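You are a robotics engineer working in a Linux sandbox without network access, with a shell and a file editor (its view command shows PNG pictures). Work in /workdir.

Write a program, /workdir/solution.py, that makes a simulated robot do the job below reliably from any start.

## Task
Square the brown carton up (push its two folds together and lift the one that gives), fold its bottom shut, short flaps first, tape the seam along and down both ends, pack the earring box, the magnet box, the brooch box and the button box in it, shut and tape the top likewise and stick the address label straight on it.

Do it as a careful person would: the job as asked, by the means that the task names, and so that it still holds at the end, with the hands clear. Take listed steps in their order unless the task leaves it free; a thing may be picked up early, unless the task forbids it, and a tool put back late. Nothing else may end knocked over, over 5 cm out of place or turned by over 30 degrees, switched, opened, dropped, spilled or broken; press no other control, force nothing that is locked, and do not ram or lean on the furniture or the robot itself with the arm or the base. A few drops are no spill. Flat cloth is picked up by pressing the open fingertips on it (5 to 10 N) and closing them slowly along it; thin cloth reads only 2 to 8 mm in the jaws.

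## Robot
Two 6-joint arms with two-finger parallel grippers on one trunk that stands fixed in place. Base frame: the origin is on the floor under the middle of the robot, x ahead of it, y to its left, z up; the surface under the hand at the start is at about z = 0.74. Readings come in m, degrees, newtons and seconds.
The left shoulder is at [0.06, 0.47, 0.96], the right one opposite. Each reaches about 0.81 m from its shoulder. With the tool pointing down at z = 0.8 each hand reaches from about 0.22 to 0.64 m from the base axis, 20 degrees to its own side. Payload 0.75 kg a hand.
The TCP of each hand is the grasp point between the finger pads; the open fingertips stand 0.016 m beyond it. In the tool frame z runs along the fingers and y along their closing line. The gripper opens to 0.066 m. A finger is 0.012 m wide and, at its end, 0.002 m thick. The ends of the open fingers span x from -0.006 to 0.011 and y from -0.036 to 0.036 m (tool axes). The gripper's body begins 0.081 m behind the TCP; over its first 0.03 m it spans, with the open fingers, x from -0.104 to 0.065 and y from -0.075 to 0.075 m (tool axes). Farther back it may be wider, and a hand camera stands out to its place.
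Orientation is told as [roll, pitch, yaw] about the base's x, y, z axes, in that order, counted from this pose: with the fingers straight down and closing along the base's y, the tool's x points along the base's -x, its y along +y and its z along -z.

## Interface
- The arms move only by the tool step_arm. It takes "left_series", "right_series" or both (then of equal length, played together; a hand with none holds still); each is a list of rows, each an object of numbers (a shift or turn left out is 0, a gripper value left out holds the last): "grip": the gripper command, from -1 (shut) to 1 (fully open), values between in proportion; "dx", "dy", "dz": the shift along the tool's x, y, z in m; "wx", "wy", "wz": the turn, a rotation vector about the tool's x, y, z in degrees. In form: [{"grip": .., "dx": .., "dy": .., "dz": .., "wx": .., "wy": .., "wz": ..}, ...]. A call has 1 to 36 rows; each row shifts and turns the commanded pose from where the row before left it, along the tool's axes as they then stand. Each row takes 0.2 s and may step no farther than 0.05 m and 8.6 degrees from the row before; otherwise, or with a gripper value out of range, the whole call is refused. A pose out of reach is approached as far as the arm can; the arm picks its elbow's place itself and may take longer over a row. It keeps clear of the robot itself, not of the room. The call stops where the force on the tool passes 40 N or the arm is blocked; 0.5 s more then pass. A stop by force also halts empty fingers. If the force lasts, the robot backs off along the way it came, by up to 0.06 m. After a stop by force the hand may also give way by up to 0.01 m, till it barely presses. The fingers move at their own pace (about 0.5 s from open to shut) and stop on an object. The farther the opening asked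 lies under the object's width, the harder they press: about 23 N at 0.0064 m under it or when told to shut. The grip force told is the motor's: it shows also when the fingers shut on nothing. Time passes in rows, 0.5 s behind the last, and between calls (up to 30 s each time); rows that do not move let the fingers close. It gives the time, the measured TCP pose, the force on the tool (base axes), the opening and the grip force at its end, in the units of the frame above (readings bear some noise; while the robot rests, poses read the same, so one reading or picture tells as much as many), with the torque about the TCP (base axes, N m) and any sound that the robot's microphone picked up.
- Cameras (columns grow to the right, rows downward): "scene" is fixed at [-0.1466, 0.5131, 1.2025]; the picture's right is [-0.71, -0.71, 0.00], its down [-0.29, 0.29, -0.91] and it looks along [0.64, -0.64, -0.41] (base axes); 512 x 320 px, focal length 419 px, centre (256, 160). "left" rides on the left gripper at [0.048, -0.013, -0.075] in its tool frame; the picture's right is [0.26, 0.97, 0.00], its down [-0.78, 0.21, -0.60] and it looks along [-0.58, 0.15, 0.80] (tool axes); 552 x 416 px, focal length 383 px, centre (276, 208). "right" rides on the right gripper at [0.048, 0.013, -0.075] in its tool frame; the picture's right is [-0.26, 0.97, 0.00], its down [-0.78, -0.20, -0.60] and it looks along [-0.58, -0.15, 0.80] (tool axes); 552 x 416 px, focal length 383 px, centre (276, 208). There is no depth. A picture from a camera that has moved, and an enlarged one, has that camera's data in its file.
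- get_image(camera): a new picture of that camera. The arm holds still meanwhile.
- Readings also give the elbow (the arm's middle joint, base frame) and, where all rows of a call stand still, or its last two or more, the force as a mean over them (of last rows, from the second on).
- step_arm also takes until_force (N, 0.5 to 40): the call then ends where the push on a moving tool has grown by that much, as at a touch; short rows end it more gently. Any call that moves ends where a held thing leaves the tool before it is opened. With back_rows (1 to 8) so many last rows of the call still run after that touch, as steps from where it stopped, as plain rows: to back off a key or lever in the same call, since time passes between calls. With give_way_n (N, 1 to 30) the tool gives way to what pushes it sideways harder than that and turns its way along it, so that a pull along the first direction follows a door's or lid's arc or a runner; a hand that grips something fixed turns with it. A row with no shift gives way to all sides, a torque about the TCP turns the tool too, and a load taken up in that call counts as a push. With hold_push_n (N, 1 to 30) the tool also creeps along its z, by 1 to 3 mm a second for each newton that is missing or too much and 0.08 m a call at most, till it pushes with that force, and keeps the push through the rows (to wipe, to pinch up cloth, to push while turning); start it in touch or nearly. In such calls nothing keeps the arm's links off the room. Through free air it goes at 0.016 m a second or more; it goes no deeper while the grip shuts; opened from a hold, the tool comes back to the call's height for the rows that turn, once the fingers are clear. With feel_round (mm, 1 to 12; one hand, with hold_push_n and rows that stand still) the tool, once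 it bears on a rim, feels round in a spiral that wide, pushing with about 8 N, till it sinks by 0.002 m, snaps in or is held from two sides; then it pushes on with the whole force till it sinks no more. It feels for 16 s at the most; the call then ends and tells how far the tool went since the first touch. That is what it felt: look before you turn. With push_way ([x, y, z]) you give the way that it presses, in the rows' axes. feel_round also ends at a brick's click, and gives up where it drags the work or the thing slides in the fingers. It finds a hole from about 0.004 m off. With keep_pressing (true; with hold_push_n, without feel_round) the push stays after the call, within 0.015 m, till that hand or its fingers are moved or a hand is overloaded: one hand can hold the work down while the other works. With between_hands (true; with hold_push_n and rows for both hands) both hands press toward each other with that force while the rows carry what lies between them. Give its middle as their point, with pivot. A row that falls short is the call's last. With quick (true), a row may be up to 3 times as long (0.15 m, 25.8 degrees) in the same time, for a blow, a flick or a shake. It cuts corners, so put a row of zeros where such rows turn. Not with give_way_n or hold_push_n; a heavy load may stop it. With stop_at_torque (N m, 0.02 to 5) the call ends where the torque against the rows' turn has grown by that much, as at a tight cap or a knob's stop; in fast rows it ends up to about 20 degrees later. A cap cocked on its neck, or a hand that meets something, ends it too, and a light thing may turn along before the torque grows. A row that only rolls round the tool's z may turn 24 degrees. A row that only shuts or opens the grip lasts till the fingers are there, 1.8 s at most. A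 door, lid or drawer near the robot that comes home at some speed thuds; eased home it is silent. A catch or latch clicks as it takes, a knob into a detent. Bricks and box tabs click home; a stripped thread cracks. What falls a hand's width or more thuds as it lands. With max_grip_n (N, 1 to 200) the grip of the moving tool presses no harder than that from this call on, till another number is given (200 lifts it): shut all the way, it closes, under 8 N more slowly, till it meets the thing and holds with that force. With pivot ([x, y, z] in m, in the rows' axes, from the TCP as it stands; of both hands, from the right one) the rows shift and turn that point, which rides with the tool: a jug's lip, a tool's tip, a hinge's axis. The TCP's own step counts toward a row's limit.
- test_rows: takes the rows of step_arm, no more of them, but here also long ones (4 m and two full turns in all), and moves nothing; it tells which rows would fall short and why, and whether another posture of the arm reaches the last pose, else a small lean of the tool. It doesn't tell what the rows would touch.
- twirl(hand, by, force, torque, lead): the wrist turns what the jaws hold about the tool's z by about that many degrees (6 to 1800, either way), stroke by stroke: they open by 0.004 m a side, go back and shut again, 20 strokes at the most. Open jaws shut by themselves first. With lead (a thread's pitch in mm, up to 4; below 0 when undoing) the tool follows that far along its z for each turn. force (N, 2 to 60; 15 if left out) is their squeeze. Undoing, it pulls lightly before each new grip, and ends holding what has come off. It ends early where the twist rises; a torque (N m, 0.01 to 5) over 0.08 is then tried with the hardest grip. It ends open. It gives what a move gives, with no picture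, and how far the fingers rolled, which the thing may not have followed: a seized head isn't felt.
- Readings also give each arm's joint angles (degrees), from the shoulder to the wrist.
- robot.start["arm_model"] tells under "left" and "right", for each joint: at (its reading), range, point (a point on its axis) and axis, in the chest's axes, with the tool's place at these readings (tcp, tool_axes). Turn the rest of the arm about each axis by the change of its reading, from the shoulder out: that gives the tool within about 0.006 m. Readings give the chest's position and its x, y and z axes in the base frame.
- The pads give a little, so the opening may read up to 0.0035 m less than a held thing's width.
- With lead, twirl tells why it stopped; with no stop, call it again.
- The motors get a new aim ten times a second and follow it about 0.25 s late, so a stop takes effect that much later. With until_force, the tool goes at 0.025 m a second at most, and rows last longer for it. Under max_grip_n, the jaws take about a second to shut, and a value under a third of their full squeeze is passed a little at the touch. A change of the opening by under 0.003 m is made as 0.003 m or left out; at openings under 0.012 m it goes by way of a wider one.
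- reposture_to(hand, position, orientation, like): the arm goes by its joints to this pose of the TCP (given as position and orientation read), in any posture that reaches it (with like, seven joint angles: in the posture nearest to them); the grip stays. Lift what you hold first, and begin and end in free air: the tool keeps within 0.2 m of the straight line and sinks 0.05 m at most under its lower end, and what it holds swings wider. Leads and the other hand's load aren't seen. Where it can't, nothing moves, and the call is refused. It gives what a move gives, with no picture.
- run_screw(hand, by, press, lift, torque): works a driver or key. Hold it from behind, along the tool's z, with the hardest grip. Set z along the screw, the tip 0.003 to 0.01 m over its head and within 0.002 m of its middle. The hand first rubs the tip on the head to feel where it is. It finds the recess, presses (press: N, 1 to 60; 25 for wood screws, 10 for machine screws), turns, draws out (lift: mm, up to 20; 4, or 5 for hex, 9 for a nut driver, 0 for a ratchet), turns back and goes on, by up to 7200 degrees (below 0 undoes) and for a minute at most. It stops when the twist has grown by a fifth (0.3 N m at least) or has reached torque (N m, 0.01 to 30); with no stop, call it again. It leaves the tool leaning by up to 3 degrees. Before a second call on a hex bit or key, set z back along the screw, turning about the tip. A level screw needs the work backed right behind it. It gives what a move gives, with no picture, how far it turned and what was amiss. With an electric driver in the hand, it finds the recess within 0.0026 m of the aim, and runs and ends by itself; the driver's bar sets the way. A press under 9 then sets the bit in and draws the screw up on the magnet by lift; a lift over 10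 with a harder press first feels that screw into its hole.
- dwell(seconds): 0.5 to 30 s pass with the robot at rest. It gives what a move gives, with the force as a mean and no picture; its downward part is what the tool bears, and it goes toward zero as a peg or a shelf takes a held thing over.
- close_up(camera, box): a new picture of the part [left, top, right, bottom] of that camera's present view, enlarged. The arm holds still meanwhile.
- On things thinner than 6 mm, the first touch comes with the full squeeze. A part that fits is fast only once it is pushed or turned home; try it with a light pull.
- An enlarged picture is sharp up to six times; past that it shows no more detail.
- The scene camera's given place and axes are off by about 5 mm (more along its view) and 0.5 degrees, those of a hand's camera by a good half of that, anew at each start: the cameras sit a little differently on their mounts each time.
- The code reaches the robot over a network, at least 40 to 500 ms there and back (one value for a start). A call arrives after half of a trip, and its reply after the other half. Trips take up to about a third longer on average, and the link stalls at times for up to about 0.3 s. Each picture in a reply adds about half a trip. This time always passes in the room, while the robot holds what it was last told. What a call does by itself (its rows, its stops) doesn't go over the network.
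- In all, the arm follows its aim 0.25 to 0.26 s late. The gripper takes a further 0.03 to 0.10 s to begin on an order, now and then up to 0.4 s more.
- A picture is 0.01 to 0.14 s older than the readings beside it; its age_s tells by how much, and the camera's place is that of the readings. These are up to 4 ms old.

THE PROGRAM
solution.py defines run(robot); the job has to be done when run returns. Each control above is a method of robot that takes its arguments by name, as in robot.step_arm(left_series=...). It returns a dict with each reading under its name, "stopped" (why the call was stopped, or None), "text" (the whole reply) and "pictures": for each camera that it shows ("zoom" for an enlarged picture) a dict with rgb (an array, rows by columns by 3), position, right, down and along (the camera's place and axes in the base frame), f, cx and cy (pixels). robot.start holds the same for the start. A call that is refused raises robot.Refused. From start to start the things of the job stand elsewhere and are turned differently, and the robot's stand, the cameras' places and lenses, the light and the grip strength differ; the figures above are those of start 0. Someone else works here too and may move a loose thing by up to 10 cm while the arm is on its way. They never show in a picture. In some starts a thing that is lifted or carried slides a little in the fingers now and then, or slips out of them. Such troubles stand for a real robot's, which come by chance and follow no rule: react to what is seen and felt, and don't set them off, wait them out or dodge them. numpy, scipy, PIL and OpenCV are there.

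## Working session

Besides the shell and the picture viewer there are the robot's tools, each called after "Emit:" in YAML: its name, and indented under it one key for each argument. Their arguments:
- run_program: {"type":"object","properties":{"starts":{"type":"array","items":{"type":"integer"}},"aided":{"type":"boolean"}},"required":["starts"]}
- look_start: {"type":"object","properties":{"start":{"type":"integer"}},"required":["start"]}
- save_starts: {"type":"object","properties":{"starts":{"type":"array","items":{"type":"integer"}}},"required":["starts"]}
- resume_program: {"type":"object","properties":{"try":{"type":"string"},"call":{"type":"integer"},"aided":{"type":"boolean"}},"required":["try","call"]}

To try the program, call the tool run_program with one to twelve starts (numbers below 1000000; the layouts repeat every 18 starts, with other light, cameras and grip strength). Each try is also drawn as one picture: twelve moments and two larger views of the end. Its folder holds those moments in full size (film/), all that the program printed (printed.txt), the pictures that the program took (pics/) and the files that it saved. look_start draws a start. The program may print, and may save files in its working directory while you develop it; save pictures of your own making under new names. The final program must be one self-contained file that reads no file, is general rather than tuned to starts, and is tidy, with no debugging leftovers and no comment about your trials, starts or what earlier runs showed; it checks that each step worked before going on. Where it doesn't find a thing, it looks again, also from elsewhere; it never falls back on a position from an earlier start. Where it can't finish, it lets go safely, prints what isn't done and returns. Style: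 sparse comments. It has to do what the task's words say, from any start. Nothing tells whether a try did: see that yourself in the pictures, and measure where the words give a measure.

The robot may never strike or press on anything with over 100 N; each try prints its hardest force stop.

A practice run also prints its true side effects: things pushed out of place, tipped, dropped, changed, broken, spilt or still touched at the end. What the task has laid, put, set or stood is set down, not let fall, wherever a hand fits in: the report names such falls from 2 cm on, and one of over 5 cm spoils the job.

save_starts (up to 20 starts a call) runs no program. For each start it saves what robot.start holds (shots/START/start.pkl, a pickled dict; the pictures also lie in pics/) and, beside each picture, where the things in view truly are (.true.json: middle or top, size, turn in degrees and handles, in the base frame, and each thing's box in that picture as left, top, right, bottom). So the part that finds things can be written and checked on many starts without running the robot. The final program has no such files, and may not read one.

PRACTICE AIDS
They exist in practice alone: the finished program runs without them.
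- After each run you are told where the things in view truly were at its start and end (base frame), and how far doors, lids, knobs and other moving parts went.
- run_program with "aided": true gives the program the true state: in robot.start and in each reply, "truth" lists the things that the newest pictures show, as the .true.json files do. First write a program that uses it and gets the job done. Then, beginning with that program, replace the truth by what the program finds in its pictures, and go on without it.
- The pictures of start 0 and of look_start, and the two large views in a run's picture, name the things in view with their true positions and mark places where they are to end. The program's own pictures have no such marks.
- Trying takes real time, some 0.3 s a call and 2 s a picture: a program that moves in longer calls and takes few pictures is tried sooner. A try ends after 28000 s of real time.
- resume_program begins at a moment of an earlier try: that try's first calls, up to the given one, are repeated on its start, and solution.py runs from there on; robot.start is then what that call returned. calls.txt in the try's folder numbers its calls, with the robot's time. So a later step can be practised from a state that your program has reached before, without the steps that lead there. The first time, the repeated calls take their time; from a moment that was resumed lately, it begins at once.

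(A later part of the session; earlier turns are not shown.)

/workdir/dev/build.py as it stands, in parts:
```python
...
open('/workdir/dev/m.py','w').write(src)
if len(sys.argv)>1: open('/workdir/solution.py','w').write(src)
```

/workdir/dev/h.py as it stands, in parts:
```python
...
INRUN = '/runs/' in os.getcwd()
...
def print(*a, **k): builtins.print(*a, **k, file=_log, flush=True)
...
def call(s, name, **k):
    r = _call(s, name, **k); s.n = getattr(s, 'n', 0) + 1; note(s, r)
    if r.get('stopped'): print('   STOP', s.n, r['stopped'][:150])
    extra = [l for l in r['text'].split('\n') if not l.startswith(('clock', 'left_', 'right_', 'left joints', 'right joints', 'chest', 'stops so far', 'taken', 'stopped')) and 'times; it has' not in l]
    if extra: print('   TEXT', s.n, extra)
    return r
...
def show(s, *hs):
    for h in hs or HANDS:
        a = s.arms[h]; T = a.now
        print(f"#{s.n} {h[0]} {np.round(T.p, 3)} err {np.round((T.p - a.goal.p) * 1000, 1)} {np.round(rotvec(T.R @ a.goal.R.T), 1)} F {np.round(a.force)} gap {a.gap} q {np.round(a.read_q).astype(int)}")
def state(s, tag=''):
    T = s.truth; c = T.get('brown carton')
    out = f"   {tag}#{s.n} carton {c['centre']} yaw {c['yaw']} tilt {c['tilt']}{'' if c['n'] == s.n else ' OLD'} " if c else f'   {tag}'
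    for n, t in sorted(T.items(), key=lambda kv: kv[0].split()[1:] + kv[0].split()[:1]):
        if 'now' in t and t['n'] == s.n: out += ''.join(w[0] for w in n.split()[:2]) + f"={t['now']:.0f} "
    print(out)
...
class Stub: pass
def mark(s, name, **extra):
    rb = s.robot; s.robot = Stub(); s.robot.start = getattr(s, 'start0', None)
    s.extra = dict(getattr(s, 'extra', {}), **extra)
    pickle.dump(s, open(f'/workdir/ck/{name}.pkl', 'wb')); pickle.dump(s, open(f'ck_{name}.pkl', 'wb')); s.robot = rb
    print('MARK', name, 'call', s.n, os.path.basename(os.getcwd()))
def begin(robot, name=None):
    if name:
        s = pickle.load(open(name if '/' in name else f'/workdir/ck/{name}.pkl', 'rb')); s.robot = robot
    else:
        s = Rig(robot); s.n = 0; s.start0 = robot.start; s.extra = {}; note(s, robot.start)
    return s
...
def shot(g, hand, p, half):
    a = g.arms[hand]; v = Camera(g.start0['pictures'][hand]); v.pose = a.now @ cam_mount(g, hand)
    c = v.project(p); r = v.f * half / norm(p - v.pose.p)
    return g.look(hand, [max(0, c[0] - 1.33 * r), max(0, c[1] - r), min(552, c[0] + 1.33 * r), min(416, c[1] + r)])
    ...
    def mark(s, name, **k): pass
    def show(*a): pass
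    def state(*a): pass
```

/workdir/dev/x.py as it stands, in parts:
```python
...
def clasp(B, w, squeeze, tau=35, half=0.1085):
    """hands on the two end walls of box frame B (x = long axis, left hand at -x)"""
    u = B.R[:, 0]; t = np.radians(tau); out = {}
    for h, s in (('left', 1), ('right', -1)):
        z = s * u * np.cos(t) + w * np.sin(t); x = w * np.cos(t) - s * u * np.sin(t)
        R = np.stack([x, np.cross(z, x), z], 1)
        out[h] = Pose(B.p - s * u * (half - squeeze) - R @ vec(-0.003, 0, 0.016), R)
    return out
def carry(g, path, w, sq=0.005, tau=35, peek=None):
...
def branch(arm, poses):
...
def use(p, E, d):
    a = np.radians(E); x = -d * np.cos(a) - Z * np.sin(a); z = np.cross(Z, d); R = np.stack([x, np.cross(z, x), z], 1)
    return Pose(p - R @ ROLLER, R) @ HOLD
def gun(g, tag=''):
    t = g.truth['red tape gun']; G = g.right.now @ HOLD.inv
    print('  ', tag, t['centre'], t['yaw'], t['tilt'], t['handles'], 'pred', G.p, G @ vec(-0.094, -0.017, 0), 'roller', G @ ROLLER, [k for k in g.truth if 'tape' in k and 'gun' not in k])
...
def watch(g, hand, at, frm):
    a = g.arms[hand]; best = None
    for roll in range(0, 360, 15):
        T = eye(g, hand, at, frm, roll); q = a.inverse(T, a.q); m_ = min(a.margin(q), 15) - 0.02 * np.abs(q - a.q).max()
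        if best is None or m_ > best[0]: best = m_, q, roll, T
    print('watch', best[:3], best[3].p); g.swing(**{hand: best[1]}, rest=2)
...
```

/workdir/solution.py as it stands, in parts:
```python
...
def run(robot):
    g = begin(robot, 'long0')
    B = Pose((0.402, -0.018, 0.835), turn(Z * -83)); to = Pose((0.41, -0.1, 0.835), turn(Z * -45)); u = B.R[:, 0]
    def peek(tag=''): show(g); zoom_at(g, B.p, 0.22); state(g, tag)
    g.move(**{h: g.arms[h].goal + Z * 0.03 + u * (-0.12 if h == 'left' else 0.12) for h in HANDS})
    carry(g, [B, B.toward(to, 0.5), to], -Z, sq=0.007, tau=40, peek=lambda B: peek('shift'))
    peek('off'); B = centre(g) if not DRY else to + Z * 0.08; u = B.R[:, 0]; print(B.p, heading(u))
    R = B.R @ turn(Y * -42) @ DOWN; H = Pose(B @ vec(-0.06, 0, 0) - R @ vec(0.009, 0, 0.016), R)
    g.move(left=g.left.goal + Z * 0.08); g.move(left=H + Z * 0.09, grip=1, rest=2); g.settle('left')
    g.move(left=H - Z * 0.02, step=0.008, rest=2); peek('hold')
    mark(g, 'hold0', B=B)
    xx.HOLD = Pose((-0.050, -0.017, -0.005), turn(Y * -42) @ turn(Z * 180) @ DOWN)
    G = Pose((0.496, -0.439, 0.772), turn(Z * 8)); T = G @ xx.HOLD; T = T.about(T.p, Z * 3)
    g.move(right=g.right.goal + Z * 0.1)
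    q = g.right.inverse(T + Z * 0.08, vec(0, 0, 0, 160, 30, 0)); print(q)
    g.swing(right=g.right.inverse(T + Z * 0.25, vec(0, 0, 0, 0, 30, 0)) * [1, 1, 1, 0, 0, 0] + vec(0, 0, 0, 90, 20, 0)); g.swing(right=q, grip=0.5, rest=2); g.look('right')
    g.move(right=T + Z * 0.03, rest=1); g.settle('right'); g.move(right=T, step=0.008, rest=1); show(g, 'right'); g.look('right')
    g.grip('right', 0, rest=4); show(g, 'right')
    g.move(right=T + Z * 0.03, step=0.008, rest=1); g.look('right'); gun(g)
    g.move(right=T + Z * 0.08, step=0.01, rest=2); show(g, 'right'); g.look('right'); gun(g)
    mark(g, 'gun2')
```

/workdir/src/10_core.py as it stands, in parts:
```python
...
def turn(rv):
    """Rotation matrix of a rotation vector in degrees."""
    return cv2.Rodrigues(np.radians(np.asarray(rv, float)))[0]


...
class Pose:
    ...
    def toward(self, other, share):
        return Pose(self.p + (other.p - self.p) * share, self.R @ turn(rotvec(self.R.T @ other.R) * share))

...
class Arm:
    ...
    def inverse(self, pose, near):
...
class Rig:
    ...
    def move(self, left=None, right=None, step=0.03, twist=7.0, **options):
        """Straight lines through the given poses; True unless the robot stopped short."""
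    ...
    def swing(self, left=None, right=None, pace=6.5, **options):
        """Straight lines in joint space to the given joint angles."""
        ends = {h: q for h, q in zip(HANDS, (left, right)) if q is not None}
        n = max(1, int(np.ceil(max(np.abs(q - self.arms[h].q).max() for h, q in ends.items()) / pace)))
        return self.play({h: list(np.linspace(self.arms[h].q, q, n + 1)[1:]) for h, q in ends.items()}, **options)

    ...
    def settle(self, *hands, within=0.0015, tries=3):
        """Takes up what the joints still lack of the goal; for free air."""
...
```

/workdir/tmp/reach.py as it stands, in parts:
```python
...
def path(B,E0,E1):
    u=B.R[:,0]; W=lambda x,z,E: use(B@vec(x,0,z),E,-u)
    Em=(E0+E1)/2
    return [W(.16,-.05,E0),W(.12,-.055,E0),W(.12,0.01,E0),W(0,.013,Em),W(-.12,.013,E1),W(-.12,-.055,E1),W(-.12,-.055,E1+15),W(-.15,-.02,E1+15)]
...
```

```bash
cd /workdir; python3 - <<'E'
s=open('solution.py').read()
s=s.replace("""    carry(g, [B, B.toward(to, 0.5), to], -Z, sq=0.007, tau=40, peek=lambda B: peek('shift'))
""","""    cl = lambda B, sq: clasp(B, -Z, sq, 58)
    g.move(**{h: [T + Z * 0.1, T] for h, T in cl(B, -0.02).items()}, grip=1, rest=1); g.settle(*HANDS)
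    g.move(**cl(B, 0.008), step=0.008, rest=1); peek('on')
    g.move(**{h: [cl(B.toward(to, k / 10), 0.008)[h] for k in range(1, 11)] for h in HANDS}, step=0.012, rest=1); peek('there')
    g.move(**cl(to, -0.012), step=0.008)
    g.move(right=g.right.goal + vec(-0.03, -0.06, 0.03), left=g.left.goal + vec(-0.02, 0.02, 0.05))
""").replace("g.move(right=g.right.goal + Z * 0.1)","g.move(right=g.right.goal + vec(-0.06, -0.12, 0.1))")
open('solution.py','w').write(s)
E
dev/dry
```

```text
[ 0.41  -0.1    0.915] -45.0
[ -4.0716   7.4695 140.3765 131.0498  13.3392  36.8562]
#188 r n=2 end [ -4  18 141 153  22  14] margin 14 at [ -4  18 141 153  22  14] jump 14 q5min 13 <<<
    [0.496, -0.439, 0.769] 8.0 0 [[0.406, -0.469, 0.769]] pred [ 0.4947 -0.4366  0.802 ] [ 0.4057 -0.4712  0.802 ] roller [ 0.6369 -0.466   0.802 ] []
    [0.496, -0.439, 0.769] 8.0 0 [[0.406, -0.469, 0.769]] pred [ 0.4947 -0.4366  0.852 ] [ 0.4057 -0.4712  0.852 ] roller [ 0.6369 -0.466   0.852 ] []
dry ok
```

Emit:
resume_program:
  try: "037_start1"
  call: 169
  aided: true

```text
start 1: the program ran to its end; ended at 413 s after 32 calls; force stops 0; side effects: order back bottom is still touched; order front bottom is still touched; order gun is still touched; picture: runs/041_start1/film.png
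truly, at the start (base frame, m): brown carton middle [0.426, -0.021, 0.742], turned -97.0 degrees; earring box middle [0.309, 0.33, 0.753], turned -161.0 degrees; brown carton inside top [0.384, -0.016, 0.818], turned -97.0 degrees; magnet box middle [0.36, 0.175, 0.755], turned -72.0 degrees; brooch box middle [0.467, 0.209, 0.752], turned 169.0 degrees; button box middle [0.445, 0.319, 0.754], turned 4.0 degrees; address label middle [0.567, 0.21, 0.815], turned -76.0 degrees; brown carton front bottom flap middle [0.34, -0.011, 0.742], turned to 0.0 degrees (shut 90.0, open 0.0); brown carton left bottom flap middle [0.348, 0.018, 0.748], turned to 0.0 degrees (shut 90.0, open 0.0); brown carton back bottom flap middle [0.323, -0.16, 0.751], turned to 0.0 degrees (shut 90.0, open 0.0); brown carton left wall middle [0.43, 0.009, 0.748], turned to 2.0 degrees (shut 90.0, open 0.0); brown carton back wall middle [0.409, -0.17, 0.751], turned to 178.0 degrees (shut 90.0, open 0.0); brown carton left top flap middle [0.511, -0.001, 0.748], turned to 0.0 degrees (shut 90.0, open 0.0); brown carton front top flap middle [0.512, -0.031, 0.742], turned to 0.0 degrees (shut 90.0, open 0.0); brown carton back top flap middle [0.495, -0.18, 0.751], turned to 0.0 degrees (shut 90.0, open 0.0); carton leaflet middle [0.684, -0.096, 0.873], turned -101.0 degrees
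truly, at the end (base frame, m): brown carton middle [0.357, -0.157, 0.864], turned -42.0 degrees; earring box middle [0.309, 0.33, 0.753], turned -161.0 degrees; magnet box middle [0.36, 0.175, 0.755], turned -72.0 degrees; brooch box middle [0.467, 0.209, 0.752], turned 169.0 degrees; button box middle [0.445, 0.319, 0.754], turned 4.0 degrees; address label middle [0.567, 0.21, 0.815], turned -76.0 degrees; brown carton left bottom flap middle [0.359, -0.058, 0.903], turned to 97.2 degrees (shut 90.0, open 0.0); brown carton front bottom flap middle [0.383, -0.129, 0.912], turned to 90.0 degrees (shut 90.0, open 0.0); brown carton back bottom flap middle [0.439, -0.076, 0.912], turned to 90.4 degrees (shut 90.0, open 0.0); red tape gun middle [0.492, -0.433, 0.832], turned 11.0 degrees; brown carton left wall middle [0.332, -0.031, 0.864], turned to 87.4 degrees (shut 90.0, open 0.0); brown carton back wall middle [0.465, -0.048, 0.864], turned to 92.6 degrees (shut 90.0, open 0.0); brown carton right bottom flap middle [0.463, -0.148, 0.905], turned to 95.0 degrees (shut 90.0, open 0.0); brown carton left top flap middle [0.333, -0.032, 0.782], turned to 1.3 degrees (shut 90.0, open 0.0); brown carton right wall middle [0.49, -0.174, 0.864], turned to 87.4 degrees (shut 90.0, open 0.0); brown carton back top flap middle [0.465, -0.048, 0.778], turned to -0.2 degrees (shut 90.0, open 0.0)
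truly, parts that move: brown carton front bottom flap turns from 90 (shut) to 0 (open) degrees: 0 at the start, 0 to 90 on the way, 90 at the end; brown carton left bottom flap turns from 90 (shut) to 0 (open) degrees: 0 at the start, 0 to 97.3 on the way, 97.2 at the end; brown carton back bottom flap turns from 90 (shut) to 0 (open) degrees: 0 at the start, 0 to 90.4 on the way, 90.4 at the end; brown carton left wall turns from 90 (shut) to 0 (open) degrees: 2 at the start, 2 to 88.5 on the way, 87.4 at the end; brown carton back wall turns from 90 (shut) to 0 (open) degrees: 178 at the start, 91.5 to 178 on the way, 92.6 at the end; brown carton left top flap turns from 90 (shut) to 0 (open) degrees: 0 at the start, 0 to 1.3 on the way, 1.3 at the end; brown carton front top flap turns from 90 (shut) to 0 (open) degrees: 0 at the start, 0 to 1.9 on the way, 1 at the end; brown carton back top flap turns from 90 (shut) to 0 (open) degrees: 0 at the start, -0.5 to 0 on the way, -0.2 at the end
```

```bash
cd /workdir; cat $(dev/L)/log.txt | cut -c1-200; dev/sv -c 4 -s 0.7 -8
```

```text
#175 l [0.39  0.101 0.845] err [ 1.6  8.7 -2.2] [ 0.8 -0.3  0. ] F [-11.  15.   1.] gap 0.0655 q [-38  25 105 -43  34  73]
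#175 r [ 0.42  -0.137  0.843] err [ 4.6 -8.  -3.5] [-0.8 -0.5 -0. ] F [ -8. -13.   2.] gap 0.0655 q [ 31  29  98  44  45 -90]
   on#176 carton [0.326, -0.026, 0.864] yaw -80.0 tilt 90 bb=42 lb=97 rb=95 bt=-0 ft=1 lt=1 bw=93 lw=87 rw=87 
#177 l [ 0.327 -0.018  0.846] err [-4.1  3.6 -0.6] [ 0.4  0.2 -0.7] F [-10.  18.   1.] gap 0.0655 q [-63  31  93  19  29 -38]
#177 r [ 0.496 -0.189  0.846] err [  7.  -10.1  -0.6] [-0.6 -0.7 -0.6] F [-11. -10.   0.] gap 0.0655 q [  21   49   60   32   83 -117]
   there#178 carton [0.357, -0.158, 0.864] yaw -42.0 tilt 90 bb=42 lb=97 rb=95 bt=-0 ft=1 lt=1 bw=93 lw=87 rw=87 
#180 l [0.299 0.014 0.898] err [2.5 0.7 1.1] [-0.2 -0.3 -0.2] F [  5. -10.  -3.] gap 0.0655 q [-65  20 102  19  31 -40]
#180 r [ 0.472 -0.252  0.87 ] err [-0.7  0.9 -6.6] [-0.1  0.7  0. ] F [16.  4. -3.] gap 0.0655 q [  16   39   75   31   84 -124]
   off#181 carton [0.357, -0.158, 0.864] yaw -42.0 tilt 90 bb=42 fb=46 lb=97 rb=95 ft=1 lt=1 bw=93 lw=87 rw=87 
[ 0.4082 -0.1011  0.915 ] -42.0
#186 l [ 0.366 -0.064  0.936] err [ 5.8 -5.2 22.7] [-1.9 -1.  -0.2] F [-0. -2. 15.] gap 0.0644 q [-63  31  81  27  32 -46]
#186 r [ 0.471 -0.253  0.871] err [-1.5 -0.5 -5.6] [-0.2  0.6 -0.1] F [ 9.  3. -3.] gap 0.0655 q [  15   38   75   31   83 -124]
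   hold#187 carton [0.357, -0.157, 0.864] yaw -42.0 tilt 90 bb=90 fb=90 lb=97 rb=95 ft=1 lt=1 bw=93 lw=87 rw=87 
MARK hold0 call 187 041_start1
[ -4.0716   7.4695 140.3765 131.0498  13.3392  36.8562]
#195 r [ 0.448 -0.464  0.766] err [-0.9 -1.5 -0.6] [-0.2  0.1 -0.1] F [-6.  0.  6.] gap 0.0495 q [ -5  25 140 162  27   9]
#197 r [ 0.449 -0.465  0.767] err [ 0.5 -2.4 -0.3] [-0.1 -0.2 -0.8] F [-5.  1.  4.] gap 0.0218 q [ -5  25 140 163  27   9]
    [0.49, -0.434, 0.786] 12.0 7 [[0.402, -0.469, 0.798]] pred [ 0.4895 -0.4384  0.7927] [ 0.4005 -0.4729  0.7951] roller [ 0.6317 -0.4679  0.7894] []
#200 r [ 0.445 -0.464  0.838] err [-4.1 -1.6 -9.1] [-0.2  1.3 -0.1] F [  1.  -4. -12.] gap 0.0218 q [ -5   9 141 136  12  37]
    [0.492, -0.433, 0.832] 11.0 12 [[0.406, -0.469, 0.851]] pred [ 0.4907 -0.4382  0.8418] [ 0.4016 -0.4727  0.8439] roller [ 0.6328 -0.4678  0.8388] []
MARK gun2 call 201 041_start1
[176, 178, 181, 187, 192, 196, 199, 201]
```

View /workdir/tmp/m.png

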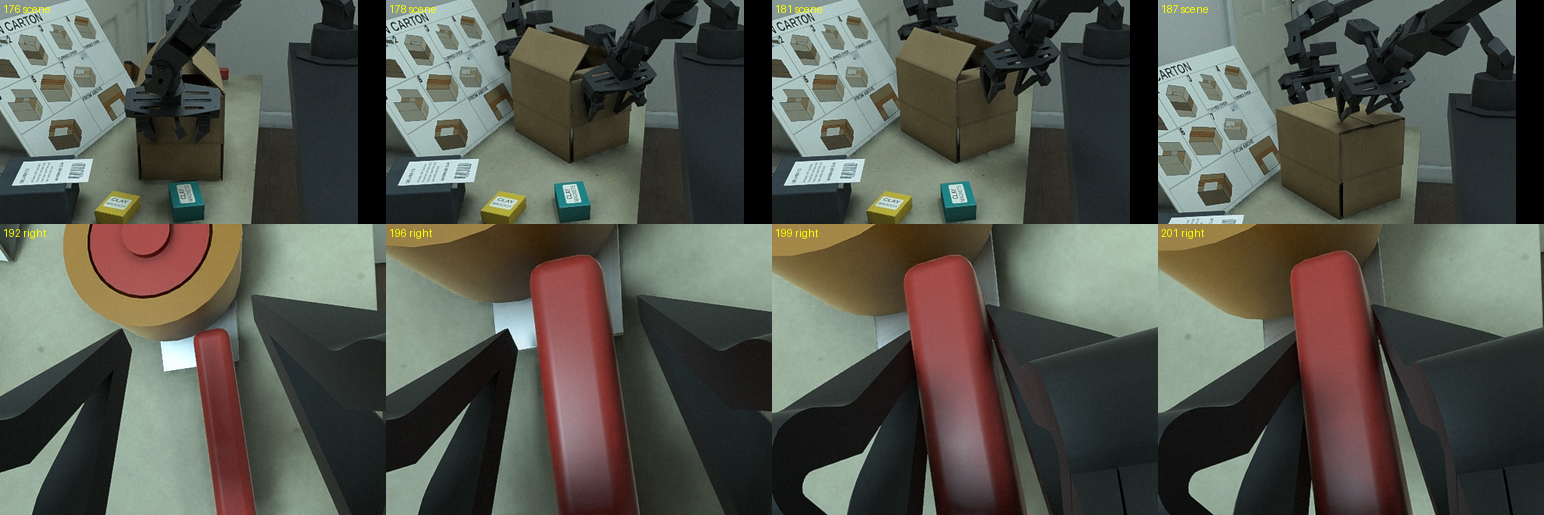

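```bash
cd /workdir
sed -i 's/^HOLD = .*/HOLD = Pose((-0.0525, -0.019, -0.0065), turn(Y * -53) @ turn(Z * 180) @ DOWN)/' dev/x.py
cat > solution.py <<'E'
import sys; sys.path.insert(0, '/workdir/dev')
from x import *
def run(robot):
    g = begin(robot, 'gun2')
    B = Pose((0.411, -0.1025, 0.916), turn(Z * -43)); u = B.R[:, 0]
    def peek(at, tag=''): show(g, 'right'); shot(g, 'left', B @ vec(*at), 0.1); state(g, tag); gun(g)
    W = lambda x, z, E: use(B @ vec(x, 0, z), E, -u)
    g.move(right=g.right.goal + vec(-0.05, 0, 0.05))
    m_, q = branch(g.right, [W(0.15, -0.045, 85), W(0, 0.01, 60), W(-0.12, -0.05, 42)]); print(m_, q)
    mid = g.right.inverse(W(0.2, 0.05, 85), q); mid[3:] = (g.right.q[3:] + mid[3:]) / 2
    g.swing(right=mid, pace=5); g.swing(right=g.right.inverse(W(0.17, 0.03, 85), q), pace=5)
    g.move(right=W(0.14, -0.045, 85), step=0.015, rest=2); g.settle('right'); peek((0.11, 0, 0.01), 'ready')
    mark(g, 'tape0')
    r = 0.013 - 0.007; e = 0.1085
    g.move(right=W(e + r, -0.045, 85), step=0.005, rest=2); show(g, 'right')
    g.move(right=W(e + r, 0, 85), step=0.006); show(g, 'right')
    g.move(right=[W(e + r * np.cos(a), r * np.sin(a), 82) for a in np.radians((30, 60, 90))] + [W(0.04, r - 0.003, 75)], step=0.008, rest=1); peek((0.04, 0, 0.01), 'top')
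    mark(g, 'tape1')
    g.move(left=[g.left.goal + Z * 0.06, g.left.goal + vec(0, 0.2, 0.08)], step=0.02)
    watch(g, 'left', B @ vec(-0.1, 0, -0.01), vec(0.36, 0.22, 1.03))
    g.move(right=W(-0.085, r - 0.003, 45), step=0.008, rest=1); peek((-0.1, 0, 0), 'top')
    mark(g, 'tape2')
    g.move(right=[W(-e - r * np.cos(a), r * np.sin(a), 40) for a in np.radians((90, 60, 30, 0))], step=0.005, rest=1); peek((-0.1, 0, 0), 'edge')
    g.move(right=W(-e - r, -0.05, 38), step=0.005, rest=1); peek((-0.1, 0, -0.02), 'down')
    for E in (50, 62, 74): g.move(right=W(-e - r, -0.05, E), step=0.005, twist=3, rest=1); peek((-0.1, 0, -0.02), f'tilt {E}')
    g.move(right=W(-e - 0.05, -0.04, 62), step=0.005, rest=1); peek((-0.1, 0, -0.02), 'off')
E
dev/dry | grep -v pred
```

```text
#202 r n=3 end [ -5 -10 148  80  11  88] margin 26 at [ -5 -10 148  80  11  88] jump 23 q5min 11 <<<
30.244339498956663 [ 24.5703  13.2546  80.3918  12.3179  50.7827 -28.846 ]
watch (np.float64(13.669039413028303), array([-28.1952,  23.818 ,  85.4859, -47.9793,  91.3594,  48.1984]), 120) [0.3515 0.1452 0.9863]
dry ok
```

Emit:
resume_program:
  try: "041_start1"
  call: 201
  aided: true

```text
start 1: the program ran to its end; ended at 475 s after 28 calls; force stops 0; side effects: order gun is still touched; picture: runs/042_start1/film.png
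truly, at the start (base frame, m): brown carton middle [0.426, -0.021, 0.742], turned -97.0 degrees; earring box middle [0.309, 0.33, 0.753], turned -161.0 degrees; brown carton inside top [0.384, -0.016, 0.818], turned -97.0 degrees; magnet box middle [0.36, 0.175, 0.755], turned -72.0 degrees; brooch box middle [0.467, 0.209, 0.752], turned 169.0 degrees; button box middle [0.445, 0.319, 0.754], turned 4.0 degrees; address label middle [0.567, 0.21, 0.815], turned -76.0 degrees; brown carton front bottom flap middle [0.34, -0.011, 0.742], turned to 0.0 degrees (shut 90.0, open 0.0); brown carton left bottom flap middle [0.348, 0.018, 0.748], turned to 0.0 degrees (shut 90.0, open 0.0); brown carton back bottom flap middle [0.323, -0.16, 0.751], turned to 0.0 degrees (shut 90.0, open 0.0); brown carton left wall middle [0.43, 0.009, 0.748], turned to 2.0 degrees (shut 90.0, open 0.0); brown carton back wall middle [0.409, -0.17, 0.751], turned to 178.0 degrees (shut 90.0, open 0.0); brown carton left top flap middle [0.511, -0.001, 0.748], turned to 0.0 degrees (shut 90.0, open 0.0); brown carton front top flap middle [0.512, -0.031, 0.742], turned to 0.0 degrees (shut 90.0, open 0.0); brown carton back top flap middle [0.495, -0.18, 0.751], turned to 0.0 degrees (shut 90.0, open 0.0); carton leaflet middle [0.684, -0.096, 0.873], turned -101.0 degrees
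truly, at the end (base frame, m): brown carton middle [0.377, -0.176, 0.864], turned -41.0 degrees; earring box middle [0.309, 0.33, 0.753], turned -161.0 degrees; brown carton inside top [0.428, -0.118, 0.906], turned -41.0 degrees; magnet box middle [0.36, 0.175, 0.755], turned -72.0 degrees; brooch box middle [0.467, 0.209, 0.752], turned 169.0 degrees; button box middle [0.445, 0.319, 0.754], turned 4.0 degrees; address label middle [0.567, 0.21, 0.815], turned -76.0 degrees; red tape gun middle [0.281, 0.023, 1.031], turned -43.0 degrees; brown carton left wall middle [0.35, -0.05, 0.864], turned to 87.4 degrees (shut 90.0, open 0.0); brown carton left bottom flap middle [0.377, -0.076, 0.904], turned to 97.0 degrees (shut 90.0, open 0.0); brown carton back bottom flap middle [0.458, -0.093, 0.912], turned to 90.4 degrees (shut 90.0, open 0.0); brown carton back wall middle [0.483, -0.065, 0.864], turned to 92.6 degrees (shut 90.0, open 0.0); brown carton left top flap middle [0.35, -0.05, 0.782], turned to 1.3 degrees (shut 90.0, open 0.0); brown carton front bottom flap middle [0.402, -0.147, 0.912], turned to 90.4 degrees (shut 90.0, open 0.0); brown carton back top flap middle [0.483, -0.065, 0.778], turned to 0.2 degrees (shut 90.0, open 0.0); label feeder middle [0.593, 0.217, 0.777], turned -76.0 degrees
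truly, parts that move: brown carton front bottom flap turns from 90 (shut) to 0 (open) degrees: 0 at the start, 0 to 90.5 on the way, 90.4 at the end; brown carton left bottom flap turns from 90 (shut) to 0 (open) degrees: 0 at the start, 0 to 97.3 on the way, 97 at the end; brown carton back bottom flap turns from 90 (shut) to 0 (open) degrees: 0 at the start, 0 to 90.4 on the way, 90.4 at the end; brown carton left wall turns from 90 (shut) to 0 (open) degrees: 2 at the start, 2 to 88.5 on the way, 87.4 at the end; brown carton back wall turns from 90 (shut) to 0 (open) degrees: 178 at the start, 91.5 to 178 on the way, 92.6 at the end; brown carton left top flap turns from 90 (shut) to 0 (open) degrees: 0 at the start, 0 to 1.3 on the way, 1.3 at the end; brown carton front top flap turns from 90 (shut) to 0 (open) degrees: 0 at the start, 0 to 1.9 on the way, 1 at the end; brown carton back top flap turns from 90 (shut) to 0 (open) degrees: 0 at the start, -0.5 to 0.2 on the way, 0.2 at the end
```

```bash
cd /workdir; cat $(dev/L)/log.txt | cut -c1-170; dev/su -c 5 -s 0.6 -10
```

```text
30.244339498956663 [ 24.5703  13.2546  80.3918  12.3179  50.7827 -28.846 ]
#208 r [ 0.533 -0.207  1.062] err [0.  0.1 2. ] [-0.2 -0.2 -0.1] F [ 3.  0. -8.] gap 0.0218 q [ 25  12  81  15  49 -25]
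   ready#209 carton [0.357, -0.157, 0.864] yaw -42.0 tilt 90 bb=90 fb=90 lb=97 rb=95 lt=1 bw=93 lw=87 rw=87 
    [0.548, -0.22, 1.013] -52.0 89 [[0.53, -0.201, 1.104]] pred [ 0.5459 -0.2282  1.0114] [ 0.5271 -0.2107  1.1035] roller [ 0.5142 -0.1985  0.8728] []
MARK tape0 call 209 042_start1
#210 r [ 0.515 -0.192  1.062] err [ 0.8 -1.7  1.9] [-0.5 -0.4  0.1] F [13.  5. -2.] gap 0.0218 q [ 28  11  84  12  48 -22]
#211 r [ 0.515 -0.192  1.106] err [ 0.4 -2.   1.4] [-0.3 -0.5 -0.2] F [ -2.  -2. -10.] gap 0.0218 q [ 28  10  76  11  56 -20]
   TEXT 212 ['heard: rip, rip']
#212 r [ 0.434 -0.116  1.12 ] err [-1.9  0.1 11.7] [ 0.9 -0.8 -0.3] F [9. 8. 2.] gap 0.0218 q [ 48   6  80 -12  55   3]
   top#213 carton [0.357, -0.157, 0.864] yaw -42.0 tilt 90 bb=90 fb=90 lb=97 rb=95 lt=1 bw=93 lw=87 rw=87 
    [0.455, -0.134, 1.075] -42.0 90 [[0.424, -0.107, 1.161]] pred [ 0.4531 -0.1422  1.0744] [ 0.4222 -0.1157  1.1609] roller [ 0.4409 -0.1266  0.9306] []
MARK tape1 call 213 042_start1
watch (np.float64(13.669039413028303), array([-28.1952,  23.818 ,  85.4859, -47.9793,  91.3594,  48.1984]), 120) [0.3515 0.1452 0.9863]
   TEXT 216 ['heard: rip, rip']
#216 r [0.273 0.03  1.089] err [-3.1 -2.  11.9] [1.7 0.5 0.1] F [ -2. -16.  -8.] gap 0.0218 q [ 83  27  63 -51  80  28]
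   top#217 carton [0.357, -0.157, 0.864] yaw -42.0 tilt 90 bb=90 fb=90 lb=97 rb=95 bt=0 lt=1 bw=93 lw=87 
    [0.305, 0.0, 1.063] -43.0 90 [[0.249, 0.053, 1.118]] pred [ 0.3052 -0.0082  1.0638] [0.2483 0.0436 1.1204] roller [ 0.3443 -0.0418  0.9281] []
MARK tape2 call 217 042_start1
#218 r [0.241 0.06  1.072] err [-3.1 -1.6  8. ] [ 1.9  0.5 -0. ] F [ 0.  4. -0.] gap 0.0218 q [ 88  35  54 -55  86  28]
   edge#219 carton [0.357, -0.157, 0.864] yaw -42.0 tilt 90 bb=90 fb=90 lb=97 rb=95 bt=0 lt=1 bw=93 lw=87 
    [0.275, 0.028, 1.05] -43.0 90 [[0.215, 0.084, 1.099]] pred [0.2752 0.0201 1.0514] [0.2149 0.0751 1.1011] roller [ 0.3229 -0.021   0.9205] []
#220 r [0.239 0.065 1.019] err [-2.2 -0.1  8.9] [1.7 0.8 0. ] F [-1. -5. -2.] gap 0.0218 q [ 89  38  60 -57  83  34]
   down#221 carton [0.361, -0.16, 0.864] yaw -42.0 tilt 90 bb=90 fb=90 lb=97 rb=95 bt=0 lt=1 bw=93 lw=87 
    [0.272, 0.032, 0.998] -43.0 90 [[0.212, 0.089, 1.044]] pred [0.2728 0.0246 0.9999] [0.2116 0.0808 1.0469] roller [ 0.3231 -0.0201  0.8711] []
#222 r [0.261 0.045 1.033] err [-3.6  2.1  0.1] [ 0.6  0.1 -0.2] F [ 1. 20. -3.] gap 0.0218 q [ 84  30  67 -49  75  36]
   tilt 50#223 carton [0.362, -0.162, 0.864] yaw -42.0 tilt 90 bb=90 fb=90 lb=97 rb=95 bt=0 lt=1 bw=93 lw=87 
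    [0.292, 0.015, 1.003] -44.0 89 [[0.239, 0.065, 1.064]] pred [0.2919 0.0073 1.0043] [0.2385 0.057  1.066 ] roller [ 0.323  -0.0209  0.8653] []
   TEXT 224 ['heard: snap']
#224 r [0.288 0.019 1.05 ] err [-3.3  1.3  2.2] [ 0.8  0.5 -0.1] F [ 3. 18. -2.] gap 0.0218 q [ 78  21  75 -39  66  35]
   tilt 62#225 carton [0.366, -0.165, 0.864] yaw -41.0 tilt 90 bb=90 fb=90 lb=97 rb=95 bt=0 lt=1 bw=93 lw=87 
    [0.314, -0.006, 1.011] -44.0 89 [[0.272, 0.034, 1.087]] pred [ 0.3137 -0.0135  1.0122] [0.2712 0.0259 1.0881] roller [ 0.3223 -0.0208  0.8674] []
#226 r [ 0.317 -0.007  1.059] err [-2.9  2.   3.1] [0.9 0.2 0.1] F [ 4. 16. -0.] gap 0.0218 q [ 70  14  82 -27  56  30]
   tilt 74#227 carton [0.377, -0.176, 0.864] yaw -41.0 tilt 90 bb=90 fb=90 lb=97 rb=95 bt=0 lt=1 bw=93 lw=87 
    [0.338, -0.026, 1.013] -44.0 90 [[0.307, 0.002, 1.099]] pred [ 0.3366 -0.0332  1.0129] [ 0.3059 -0.0057  1.0991] roller [ 0.3236 -0.0196  0.8689] []
#228 r [0.255 0.048 1.07 ] err [-4.3 -0.1 11.7] [ 1.8  0.2 -0.1] F [ -1. -13.  -7.] gap 0.0218 q [ 82  25  65 -39  72  35]
   off#229 carton [0.377, -0.176, 0.864] yaw -41.0 tilt 90 bb=90 fb=90 lb=97 bt=0 lt=1 bw=93 lw=87 
    [0.281, 0.023, 1.031] -43.0 90 [[0.239, 0.062, 1.106]] pred [0.2808 0.0158 1.0313] [0.2378 0.0538 1.1076] roller [0.2902 0.0111 0.8864] []
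[209, 213, 217, 219, 221, 223, 225, 227, 229]
```

View /workdir/tmp/m.png

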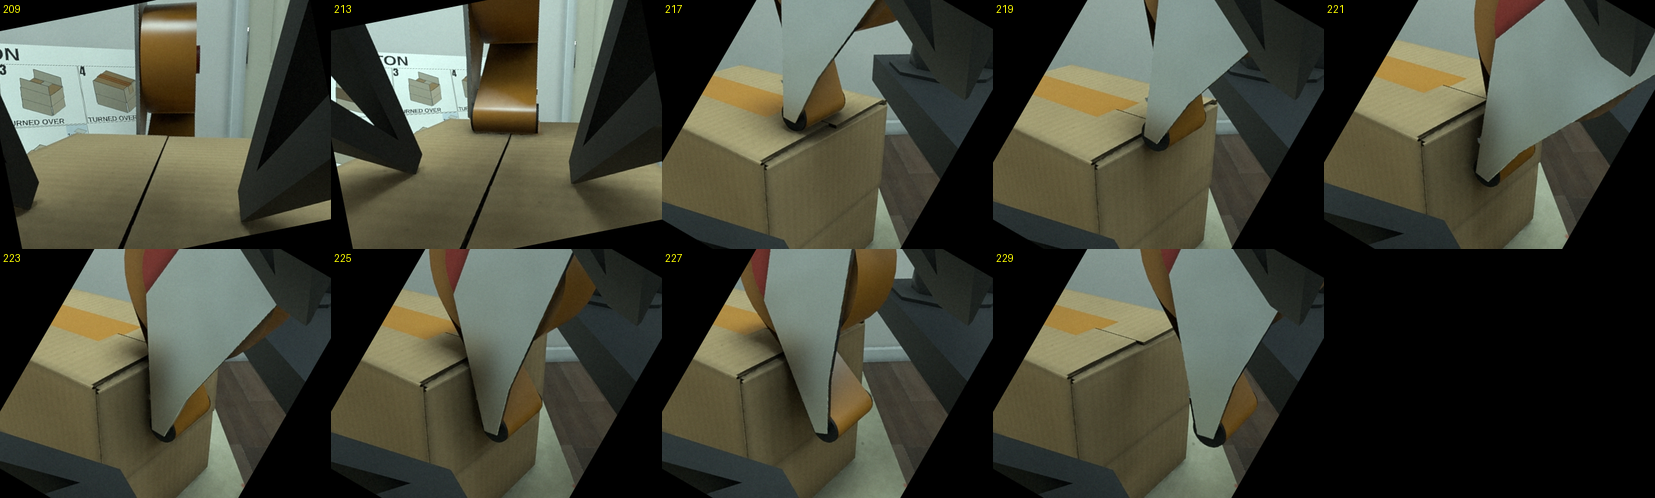

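```bash
cd /workdir
python3 - <<'E'
p='dev/h.py'; s=open(p).read()
s=s.replace("""    if r.get('stopped'): print('   STOP'""","""    if INRUN and name == 'step_arm' and not r.get('stopped'):
        with open('lag.txt', 'a') as f:
            for h, a in s.arms.items():
                if h + '_series' in k: f.write(' '.join(map(str, np.round(np.r_[s.n, a.side, a.inverse(a.command, a.read_q), a.read_q, a.force, r[h + '_torque'], a.drift], 3))) + '\\n')
    if r.get('stopped'): print('   STOP'""")
open(p,'w').write(s)
E
cat > solution.py <<'E'
import sys; sys.path.insert(0, '/workdir/dev')
from x import *
def run(robot):
    g = begin(robot, 'tape0')
    B = Pose((0.411, -0.1025, 0.916), turn(Z * -43)); u, v = B.R[:, 0], B.R[:, 1]
    def peek(at, tag=''): show(g, 'right'); shot(g, 'left', B @ vec(*at), 0.1); state(g, tag)
    W = lambda x, z, E: use(B @ vec(x, -0.003, z), E, -u)
    r = 0.013 - 0.014; e = 0.1085
    g.move(right=W(e + r, -0.05, 85), step=0.005, rest=2); show(g, 'right')
    for z in (-0.035, -0.02, -0.005): g.move(right=W(e + r, z, 85), step=0.006); show(g, 'right')
    g.move(right=W(e - 0.004, -0.003, 85), step=0.006); show(g, 'right')
    for x in (0.085, 0.065, 0.045): g.move(right=W(x, -0.008, 80), step=0.008); show(g, 'right')
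    R = turn(Z * -90) @ turn(Y * -50) @ DOWN; S = Pose(B @ vec(-0.01, 0.055, 0) - R @ vec(0.009, 0, 0.016), R)
    g.move(left=[g.left.goal + Z * 0.05, S + Z * 0.035], step=0.02, grip=-1); g.move(left=S - Z * 0.02, step=0.008, rest=1); show(g, 'left')
    mark(g, 'tape1')
    for x in (0.015, -0.015, -0.045, -0.075, -0.1): g.move(right=W(x, -0.014, np.interp(x, (-0.1, 0.045), (42, 80))), step=0.008); show(g, 'right')
    mark(g, 'tape2')
    g.move(right=W(-e - 0.008, -0.014, 40), step=0.006); show(g, 'right')
    for z in (-0.03, -0.045, -0.06): g.move(right=W(-e - r, z, 38), step=0.006); show(g, 'right')
    for E in (46, 54, 62): g.move(right=W(-e - r - 0.005, -0.055, E), step=0.005, twist=3, rest=1); show(g, 'right')
    g.move(right=W(-e - 0.05, -0.04, 62), step=0.005, rest=1); g.move(right=W(-e - 0.05, 0.1, 62), step=0.02); g.move(right=W(0.1, 0.12, 80)); g.move(right=g.right.goal + vec(-0.1, -0.25, 0))
    g.move(left=g.left.goal + Z * 0.08, grip=1)
    watch(g, 'left', B @ vec(-0.06, 0, -0.01), vec(0.27, 0.12, 1.1)); peek((-0.05, 0, -0.01), 'done')
    watch(g, 'left', B @ vec(0.1, 0, -0.02), vec(0.42, -0.06, 1.15)); peek((0.06, 0, -0.01), 'done')
    mark(g, 'taped')
E
dev/dry | grep -v pred
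```

```text
Traceback (most recent call last):
  File "<string>", line 2, in <module>
    import runpy; runpy.run_path('/workdir/solution.py')['run'](None); print('dry ok')
                  ~~~~~~~~~~~~~~~~~~~~~~~~~~~~~~~~~~~~~~~~~~~~~^^^^^^
  File "/workdir/solution.py", line 21, in run
    g.move(right=W(-e - 0.05, -0.04, 62), step=0.005, rest=1); g.move(right=W(-e - 0.05, 0.1, 62), step=0.02); g.move(right=W(0.1, 0.12, 80)); g.move(right=g.right.goal + vec(-0.1, -0.25, 0))
                                                               ~~~~~~^^^^^^^^^^^^^^^^^^^^^^^^^^^^^^^^^^^^^^^^
  File "m.py", line 259, in move
    return self.play(tracks, **options)
           ~~~~~~~~~^^^^^^^^^^^^^^^^^^^
  File "/workdir/dev/h.py", line 126, in play
    return _play(s, tracks, **k)
  File "m.py", line 275, in play
    raise Trouble(f'a place is out of reach of the {h} arm')
m.Trouble: a place is out of reach of the right arm
#218 l n=10 end [-44  39  63 -47  50  68] margin 28 at [-44  39  63 -47  50  68] jump 21 q5min 28 <<<
#233 r n=7 end [ 83  40  12 -42 103   7] margin -12 at [ 83  40  12 -42 103   7] jump 14 q5min 74 <<<
```

```bash
cd /workdir; sed -i 's/g.move(right=W(-e - 0.05, 0.1, 62), step=0.02); g.move(right=W(0.1, 0.12, 80))/g.move(right=W(-e - 0.03, 0.04, 65), step=0.02); g.move(right=W(0.0, 0.07, 80)); g.move(right=W(0.1, 0.07, 80))/' solution.py; dev/dry | grep -v pred
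```

```text
#218 l n=10 end [-44  39  63 -47  50  68] margin 28 at [-44  39  63 -47  50  68] jump 21 q5min 28 <<<
watch (np.float64(14.068549190209932), array([-58.7421,  14.6602,  75.5428,  -0.2157,  79.9483,  17.8951]), 180) [0.3023 0.0694 1.0369]
watch (np.float64(12.859805286234193), array([-46.7033,  42.93  ,  39.6227, -44.2097,  57.0038, -89.1147]), 45) [ 0.4338 -0.0973  1.0725]
dry ok
```

Emit:
resume_program:
  try: "042_start1"
  call: 209
  aided: true

```text
start 1: the program ran to its end; ended at 493 s after 32 calls; force stops 0; side effects: order gun is still touched; picture: runs/043_start1/film.png
truly, at the start (base frame, m): brown carton middle [0.426, -0.021, 0.742], turned -97.0 degrees; earring box middle [0.309, 0.33, 0.753], turned -161.0 degrees; brown carton inside top [0.384, -0.016, 0.818], turned -97.0 degrees; magnet box middle [0.36, 0.175, 0.755], turned -72.0 degrees; brooch box middle [0.467, 0.209, 0.752], turned 169.0 degrees; button box middle [0.445, 0.319, 0.754], turned 4.0 degrees; address label middle [0.567, 0.21, 0.815], turned -76.0 degrees; brown carton front bottom flap middle [0.34, -0.011, 0.742], turned to 0.0 degrees (shut 90.0, open 0.0); brown carton left bottom flap middle [0.348, 0.018, 0.748], turned to 0.0 degrees (shut 90.0, open 0.0); brown carton back bottom flap middle [0.323, -0.16, 0.751], turned to 0.0 degrees (shut 90.0, open 0.0); brown carton left wall middle [0.43, 0.009, 0.748], turned to 2.0 degrees (shut 90.0, open 0.0); brown carton back wall middle [0.409, -0.17, 0.751], turned to 178.0 degrees (shut 90.0, open 0.0); brown carton left top flap middle [0.511, -0.001, 0.748], turned to 0.0 degrees (shut 90.0, open 0.0); brown carton front top flap middle [0.512, -0.031, 0.742], turned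 to 0.0 degrees (shut 90.0, open 0.0); brown carton back top flap middle [0.495, -0.18, 0.751], turned to 0.0 degrees (shut 90.0, open 0.0); carton leaflet middle [0.684, -0.096, 0.873], turned -101.0 degrees
truly, at the end (base frame, m): brown carton middle [0.254, -0.121, 0.864], turned -50.0 degrees; earring box middle [0.309, 0.33, 0.753], turned -161.0 degrees; magnet box middle [0.36, 0.175, 0.755], turned -72.0 degrees; brooch box middle [0.467, 0.209, 0.752], turned 169.0 degrees; button box middle [0.445, 0.319, 0.754], turned 4.0 degrees; address label middle [0.567, 0.21, 0.815], turned -76.0 degrees; red tape gun middle [0.4, -0.443, 1.136], turned -84.0 degrees; brown carton back bottom flap middle [0.353, -0.042, 0.94], turned to 43.3 degrees (shut 90.0, open 0.0); brown carton right bottom flap middle [0.358, -0.125, 0.905], turned to 94.8 degrees (shut 90.0, open 0.0); brown carton front bottom flap middle [0.273, -0.105, 0.941], turned to 40.7 degrees (shut 90.0, open 0.0); brown carton right wall middle [0.383, -0.154, 0.864], turned to 88.6 degrees (shut 90.0, open 0.0); brown carton back wall middle [0.373, -0.025, 0.864], turned to 91.4 degrees (shut 90.0, open 0.0); brown carton left bottom flap middle [0.268, -0.021, 0.903], turned to 97.3 degrees (shut 90.0, open 0.0); brown carton left wall middle [0.244, 0.009, 0.864], turned to 88.6 degrees (shut 90.0, open 0.0); brown carton back top flap middle [0.373, -0.024, 0.778], turned to -0.3 degrees (shut 90.0, open 0.0); carton leaflet middle [0.693, -0.086, 0.873], turned -99.0 degrees
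truly, parts that move: brown carton front bottom flap turns from 90 (shut) to 0 (open) degrees: 0 at the start, 0 to 90.2 on the way, 40.7 at the end; brown carton left bottom flap turns from 90 (shut) to 0 (open) degrees: 0 at the start, 0 to 112.2 on the way, 97.3 at the end; brown carton back bottom flap turns from 90 (shut) to 0 (open) degrees: 0 at the start, 0 to 90.5 on the way, 43.3 at the end; brown carton left wall turns from 90 (shut) to 0 (open) degrees: 2 at the start, 2 to 88.6 on the way, 88.6 at the end; brown carton back wall turns from 90 (shut) to 0 (open) degrees: 178 at the start, 91.4 to 178 on the way, 91.4 at the end; brown carton left top flap turns from 90 (shut) to 0 (open) degrees: 0 at the start, 0 to 1.3 on the way, 1.2 at the end; brown carton front top flap turns from 90 (shut) to 0 (open) degrees: 0 at the start, 0 to 0 on the way, 0 at the end; brown carton back top flap turns from 90 (shut) to 0 (open) degrees: 0 at the start, -9.4 to 1.3 on the way, -0.3 at the end
```

```bash
cd /workdir; cat $(dev/L)/log.txt | cut -c1-170 | sed 's/ gap.*//'; dev/su -c 2 -s 1 -2
```

```text
#210 r [ 0.511 -0.193  1.058] err [ 3.8 -5.3  3. ] [-0.7 -0.9  0.5] F [16.  5. -1.]
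#211 r [ 0.511 -0.193  1.071] err [ 3.8 -5.2  0.8] [-0.8 -0.9  0.3] F [  4.  -2. -11.]
#212 r [ 0.511 -0.192  1.087] err [ 3.9 -4.8  1.8] [-0.8 -1.   0.1] F [  4.  -2. -11.]
#213 r [ 0.51  -0.193  1.101] err [ 2.9 -5.2  1.2] [-0.9 -0.9  0.1] F [  3.  -2. -10.]
#214 r [ 0.509 -0.192  1.103] err [ 3.7 -6.3  1.3] [-1.2 -1.   0.2] F [  4.  -1. -12.]
   TEXT 215 ['heard: rip']
#215 r [ 0.486 -0.171  1.102] err [ 7.9 -9.9  3.9] [-1.6 -1.8  0.6] F [17.  4.  1.]
#216 r [ 0.476 -0.162  1.102] err [ 12.6 -14.9   3.5] [-2.8 -2.9  0.8] F [15. -0. -5.]
   TEXT 217 ['heard: rip']
#217 r [ 0.462 -0.149  1.11 ] err [ 12.7 -15.1  12.3] [-2.9 -4.1  1.7] F [16.  2.  2.]
   TEXT 218 ['heard: rip']
#219 l [ 0.447 -0.054  0.936] err [ 5.7 -5.5 22.3] [-2.6 -1.2  0.2] F [ 6. -4. 12.]
MARK tape1 call 219 043_start1
#220 r [ 0.414 -0.104  1.105] err [ 5.5 -9.  14.6] [-0.9 -2.6  1. ] F [ 4. -4.  3.]
#221 r [ 0.367 -0.06   1.102] err [-0.1 -2.4 15.9] [ 1.4 -0.9  0.5] F [ -4. -12.  -6.]
#222 r [ 0.329 -0.025  1.093] err [ 1.7 -4.9 14.8] [ 0.6 -0.8  0.4] F [ -2. -14.  -6.]
#223 r [0.291 0.013 1.081] err [ 2.2 -3.6 14.9] [ 0.8 -0.7  0.1] F [ -0. -17.  -5.]
#224 r [0.259 0.044 1.071] err [ 1.9 -2.1 17.1] [ 0.9 -0.5  0.4] F [  1. -15.  -3.]
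MARK tape2 call 224 043_start1
#225 r [0.244 0.059 1.068] err [ 3.2 -1.4 17.9] [ 0.8 -0.9  0.4] F [  2. -17.  -4.]
#226 r [0.24  0.063 1.053] err [-4.4  4.9 23.2] [ 0.2 -1.7  2.8] F [-2. 15. 12.]
#227 r [0.241 0.063 1.042] err [-3.2  4.6 26.6] [-0.  -1.9  3.2] F [ 1. -2.  7.]
#228 r [0.241 0.064 1.037] err [-3.1  5.6 37.1] [ 0.5 -2.4  3.4] F [ 0. 11. 16.]
#229 r [0.251 0.052 1.053] err [-4.5  4.7 32.3] [ 0.7 -2.7  3.3] F [-1. 18. 12.]
#230 r [0.268 0.036 1.072] err [-5.2  4.7 38.2] [ 1.7 -3.1  3.2] F [-3. 16. 15.]
#231 r [0.287 0.018 1.087] err [-4.1  3.8 44.3] [ 3.2 -3.3  2.8] F [-3. 13. 18.]
watch (np.float64(14.068549190209932), array([-58.7421,  14.6602,  75.5428,  -0.2157,  79.9483,  17.8951]), 180) [0.3023 0.0694 1.0369]
#238 r [ 0.387 -0.42   1.183] err [-2.7  1.2  7. ] [-0.2 -1.  -0. ] F [ 7.  1. -1.]
   done#239 carton [0.254, -0.121, 0.864] yaw -50.0 tilt 90 bb=43 fb=41 lb=97 rb=95 bt=-0 lt=1 bw=91 lw=89 
watch (np.float64(12.859805286234193), array([-46.7033,  42.93  ,  39.6227, -44.2097,  57.0038, -89.1147]), 45) [ 0.4338 -0.0973  1.0725]
#240 r [ 0.386 -0.42   1.183] err [-3.5  1.2  7.3] [-0.1 -1.  -0.1] F [ 7.  0. -2.]
   done#241 carton [0.254, -0.121, 0.864] yaw -50.0 tilt 90 OLD bb=43 fb=41 lb=97 rb=95 bt=-0 bw=91 lw=89 rw=89 
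MARK taped call 241 043_start1
[239, 241]
```

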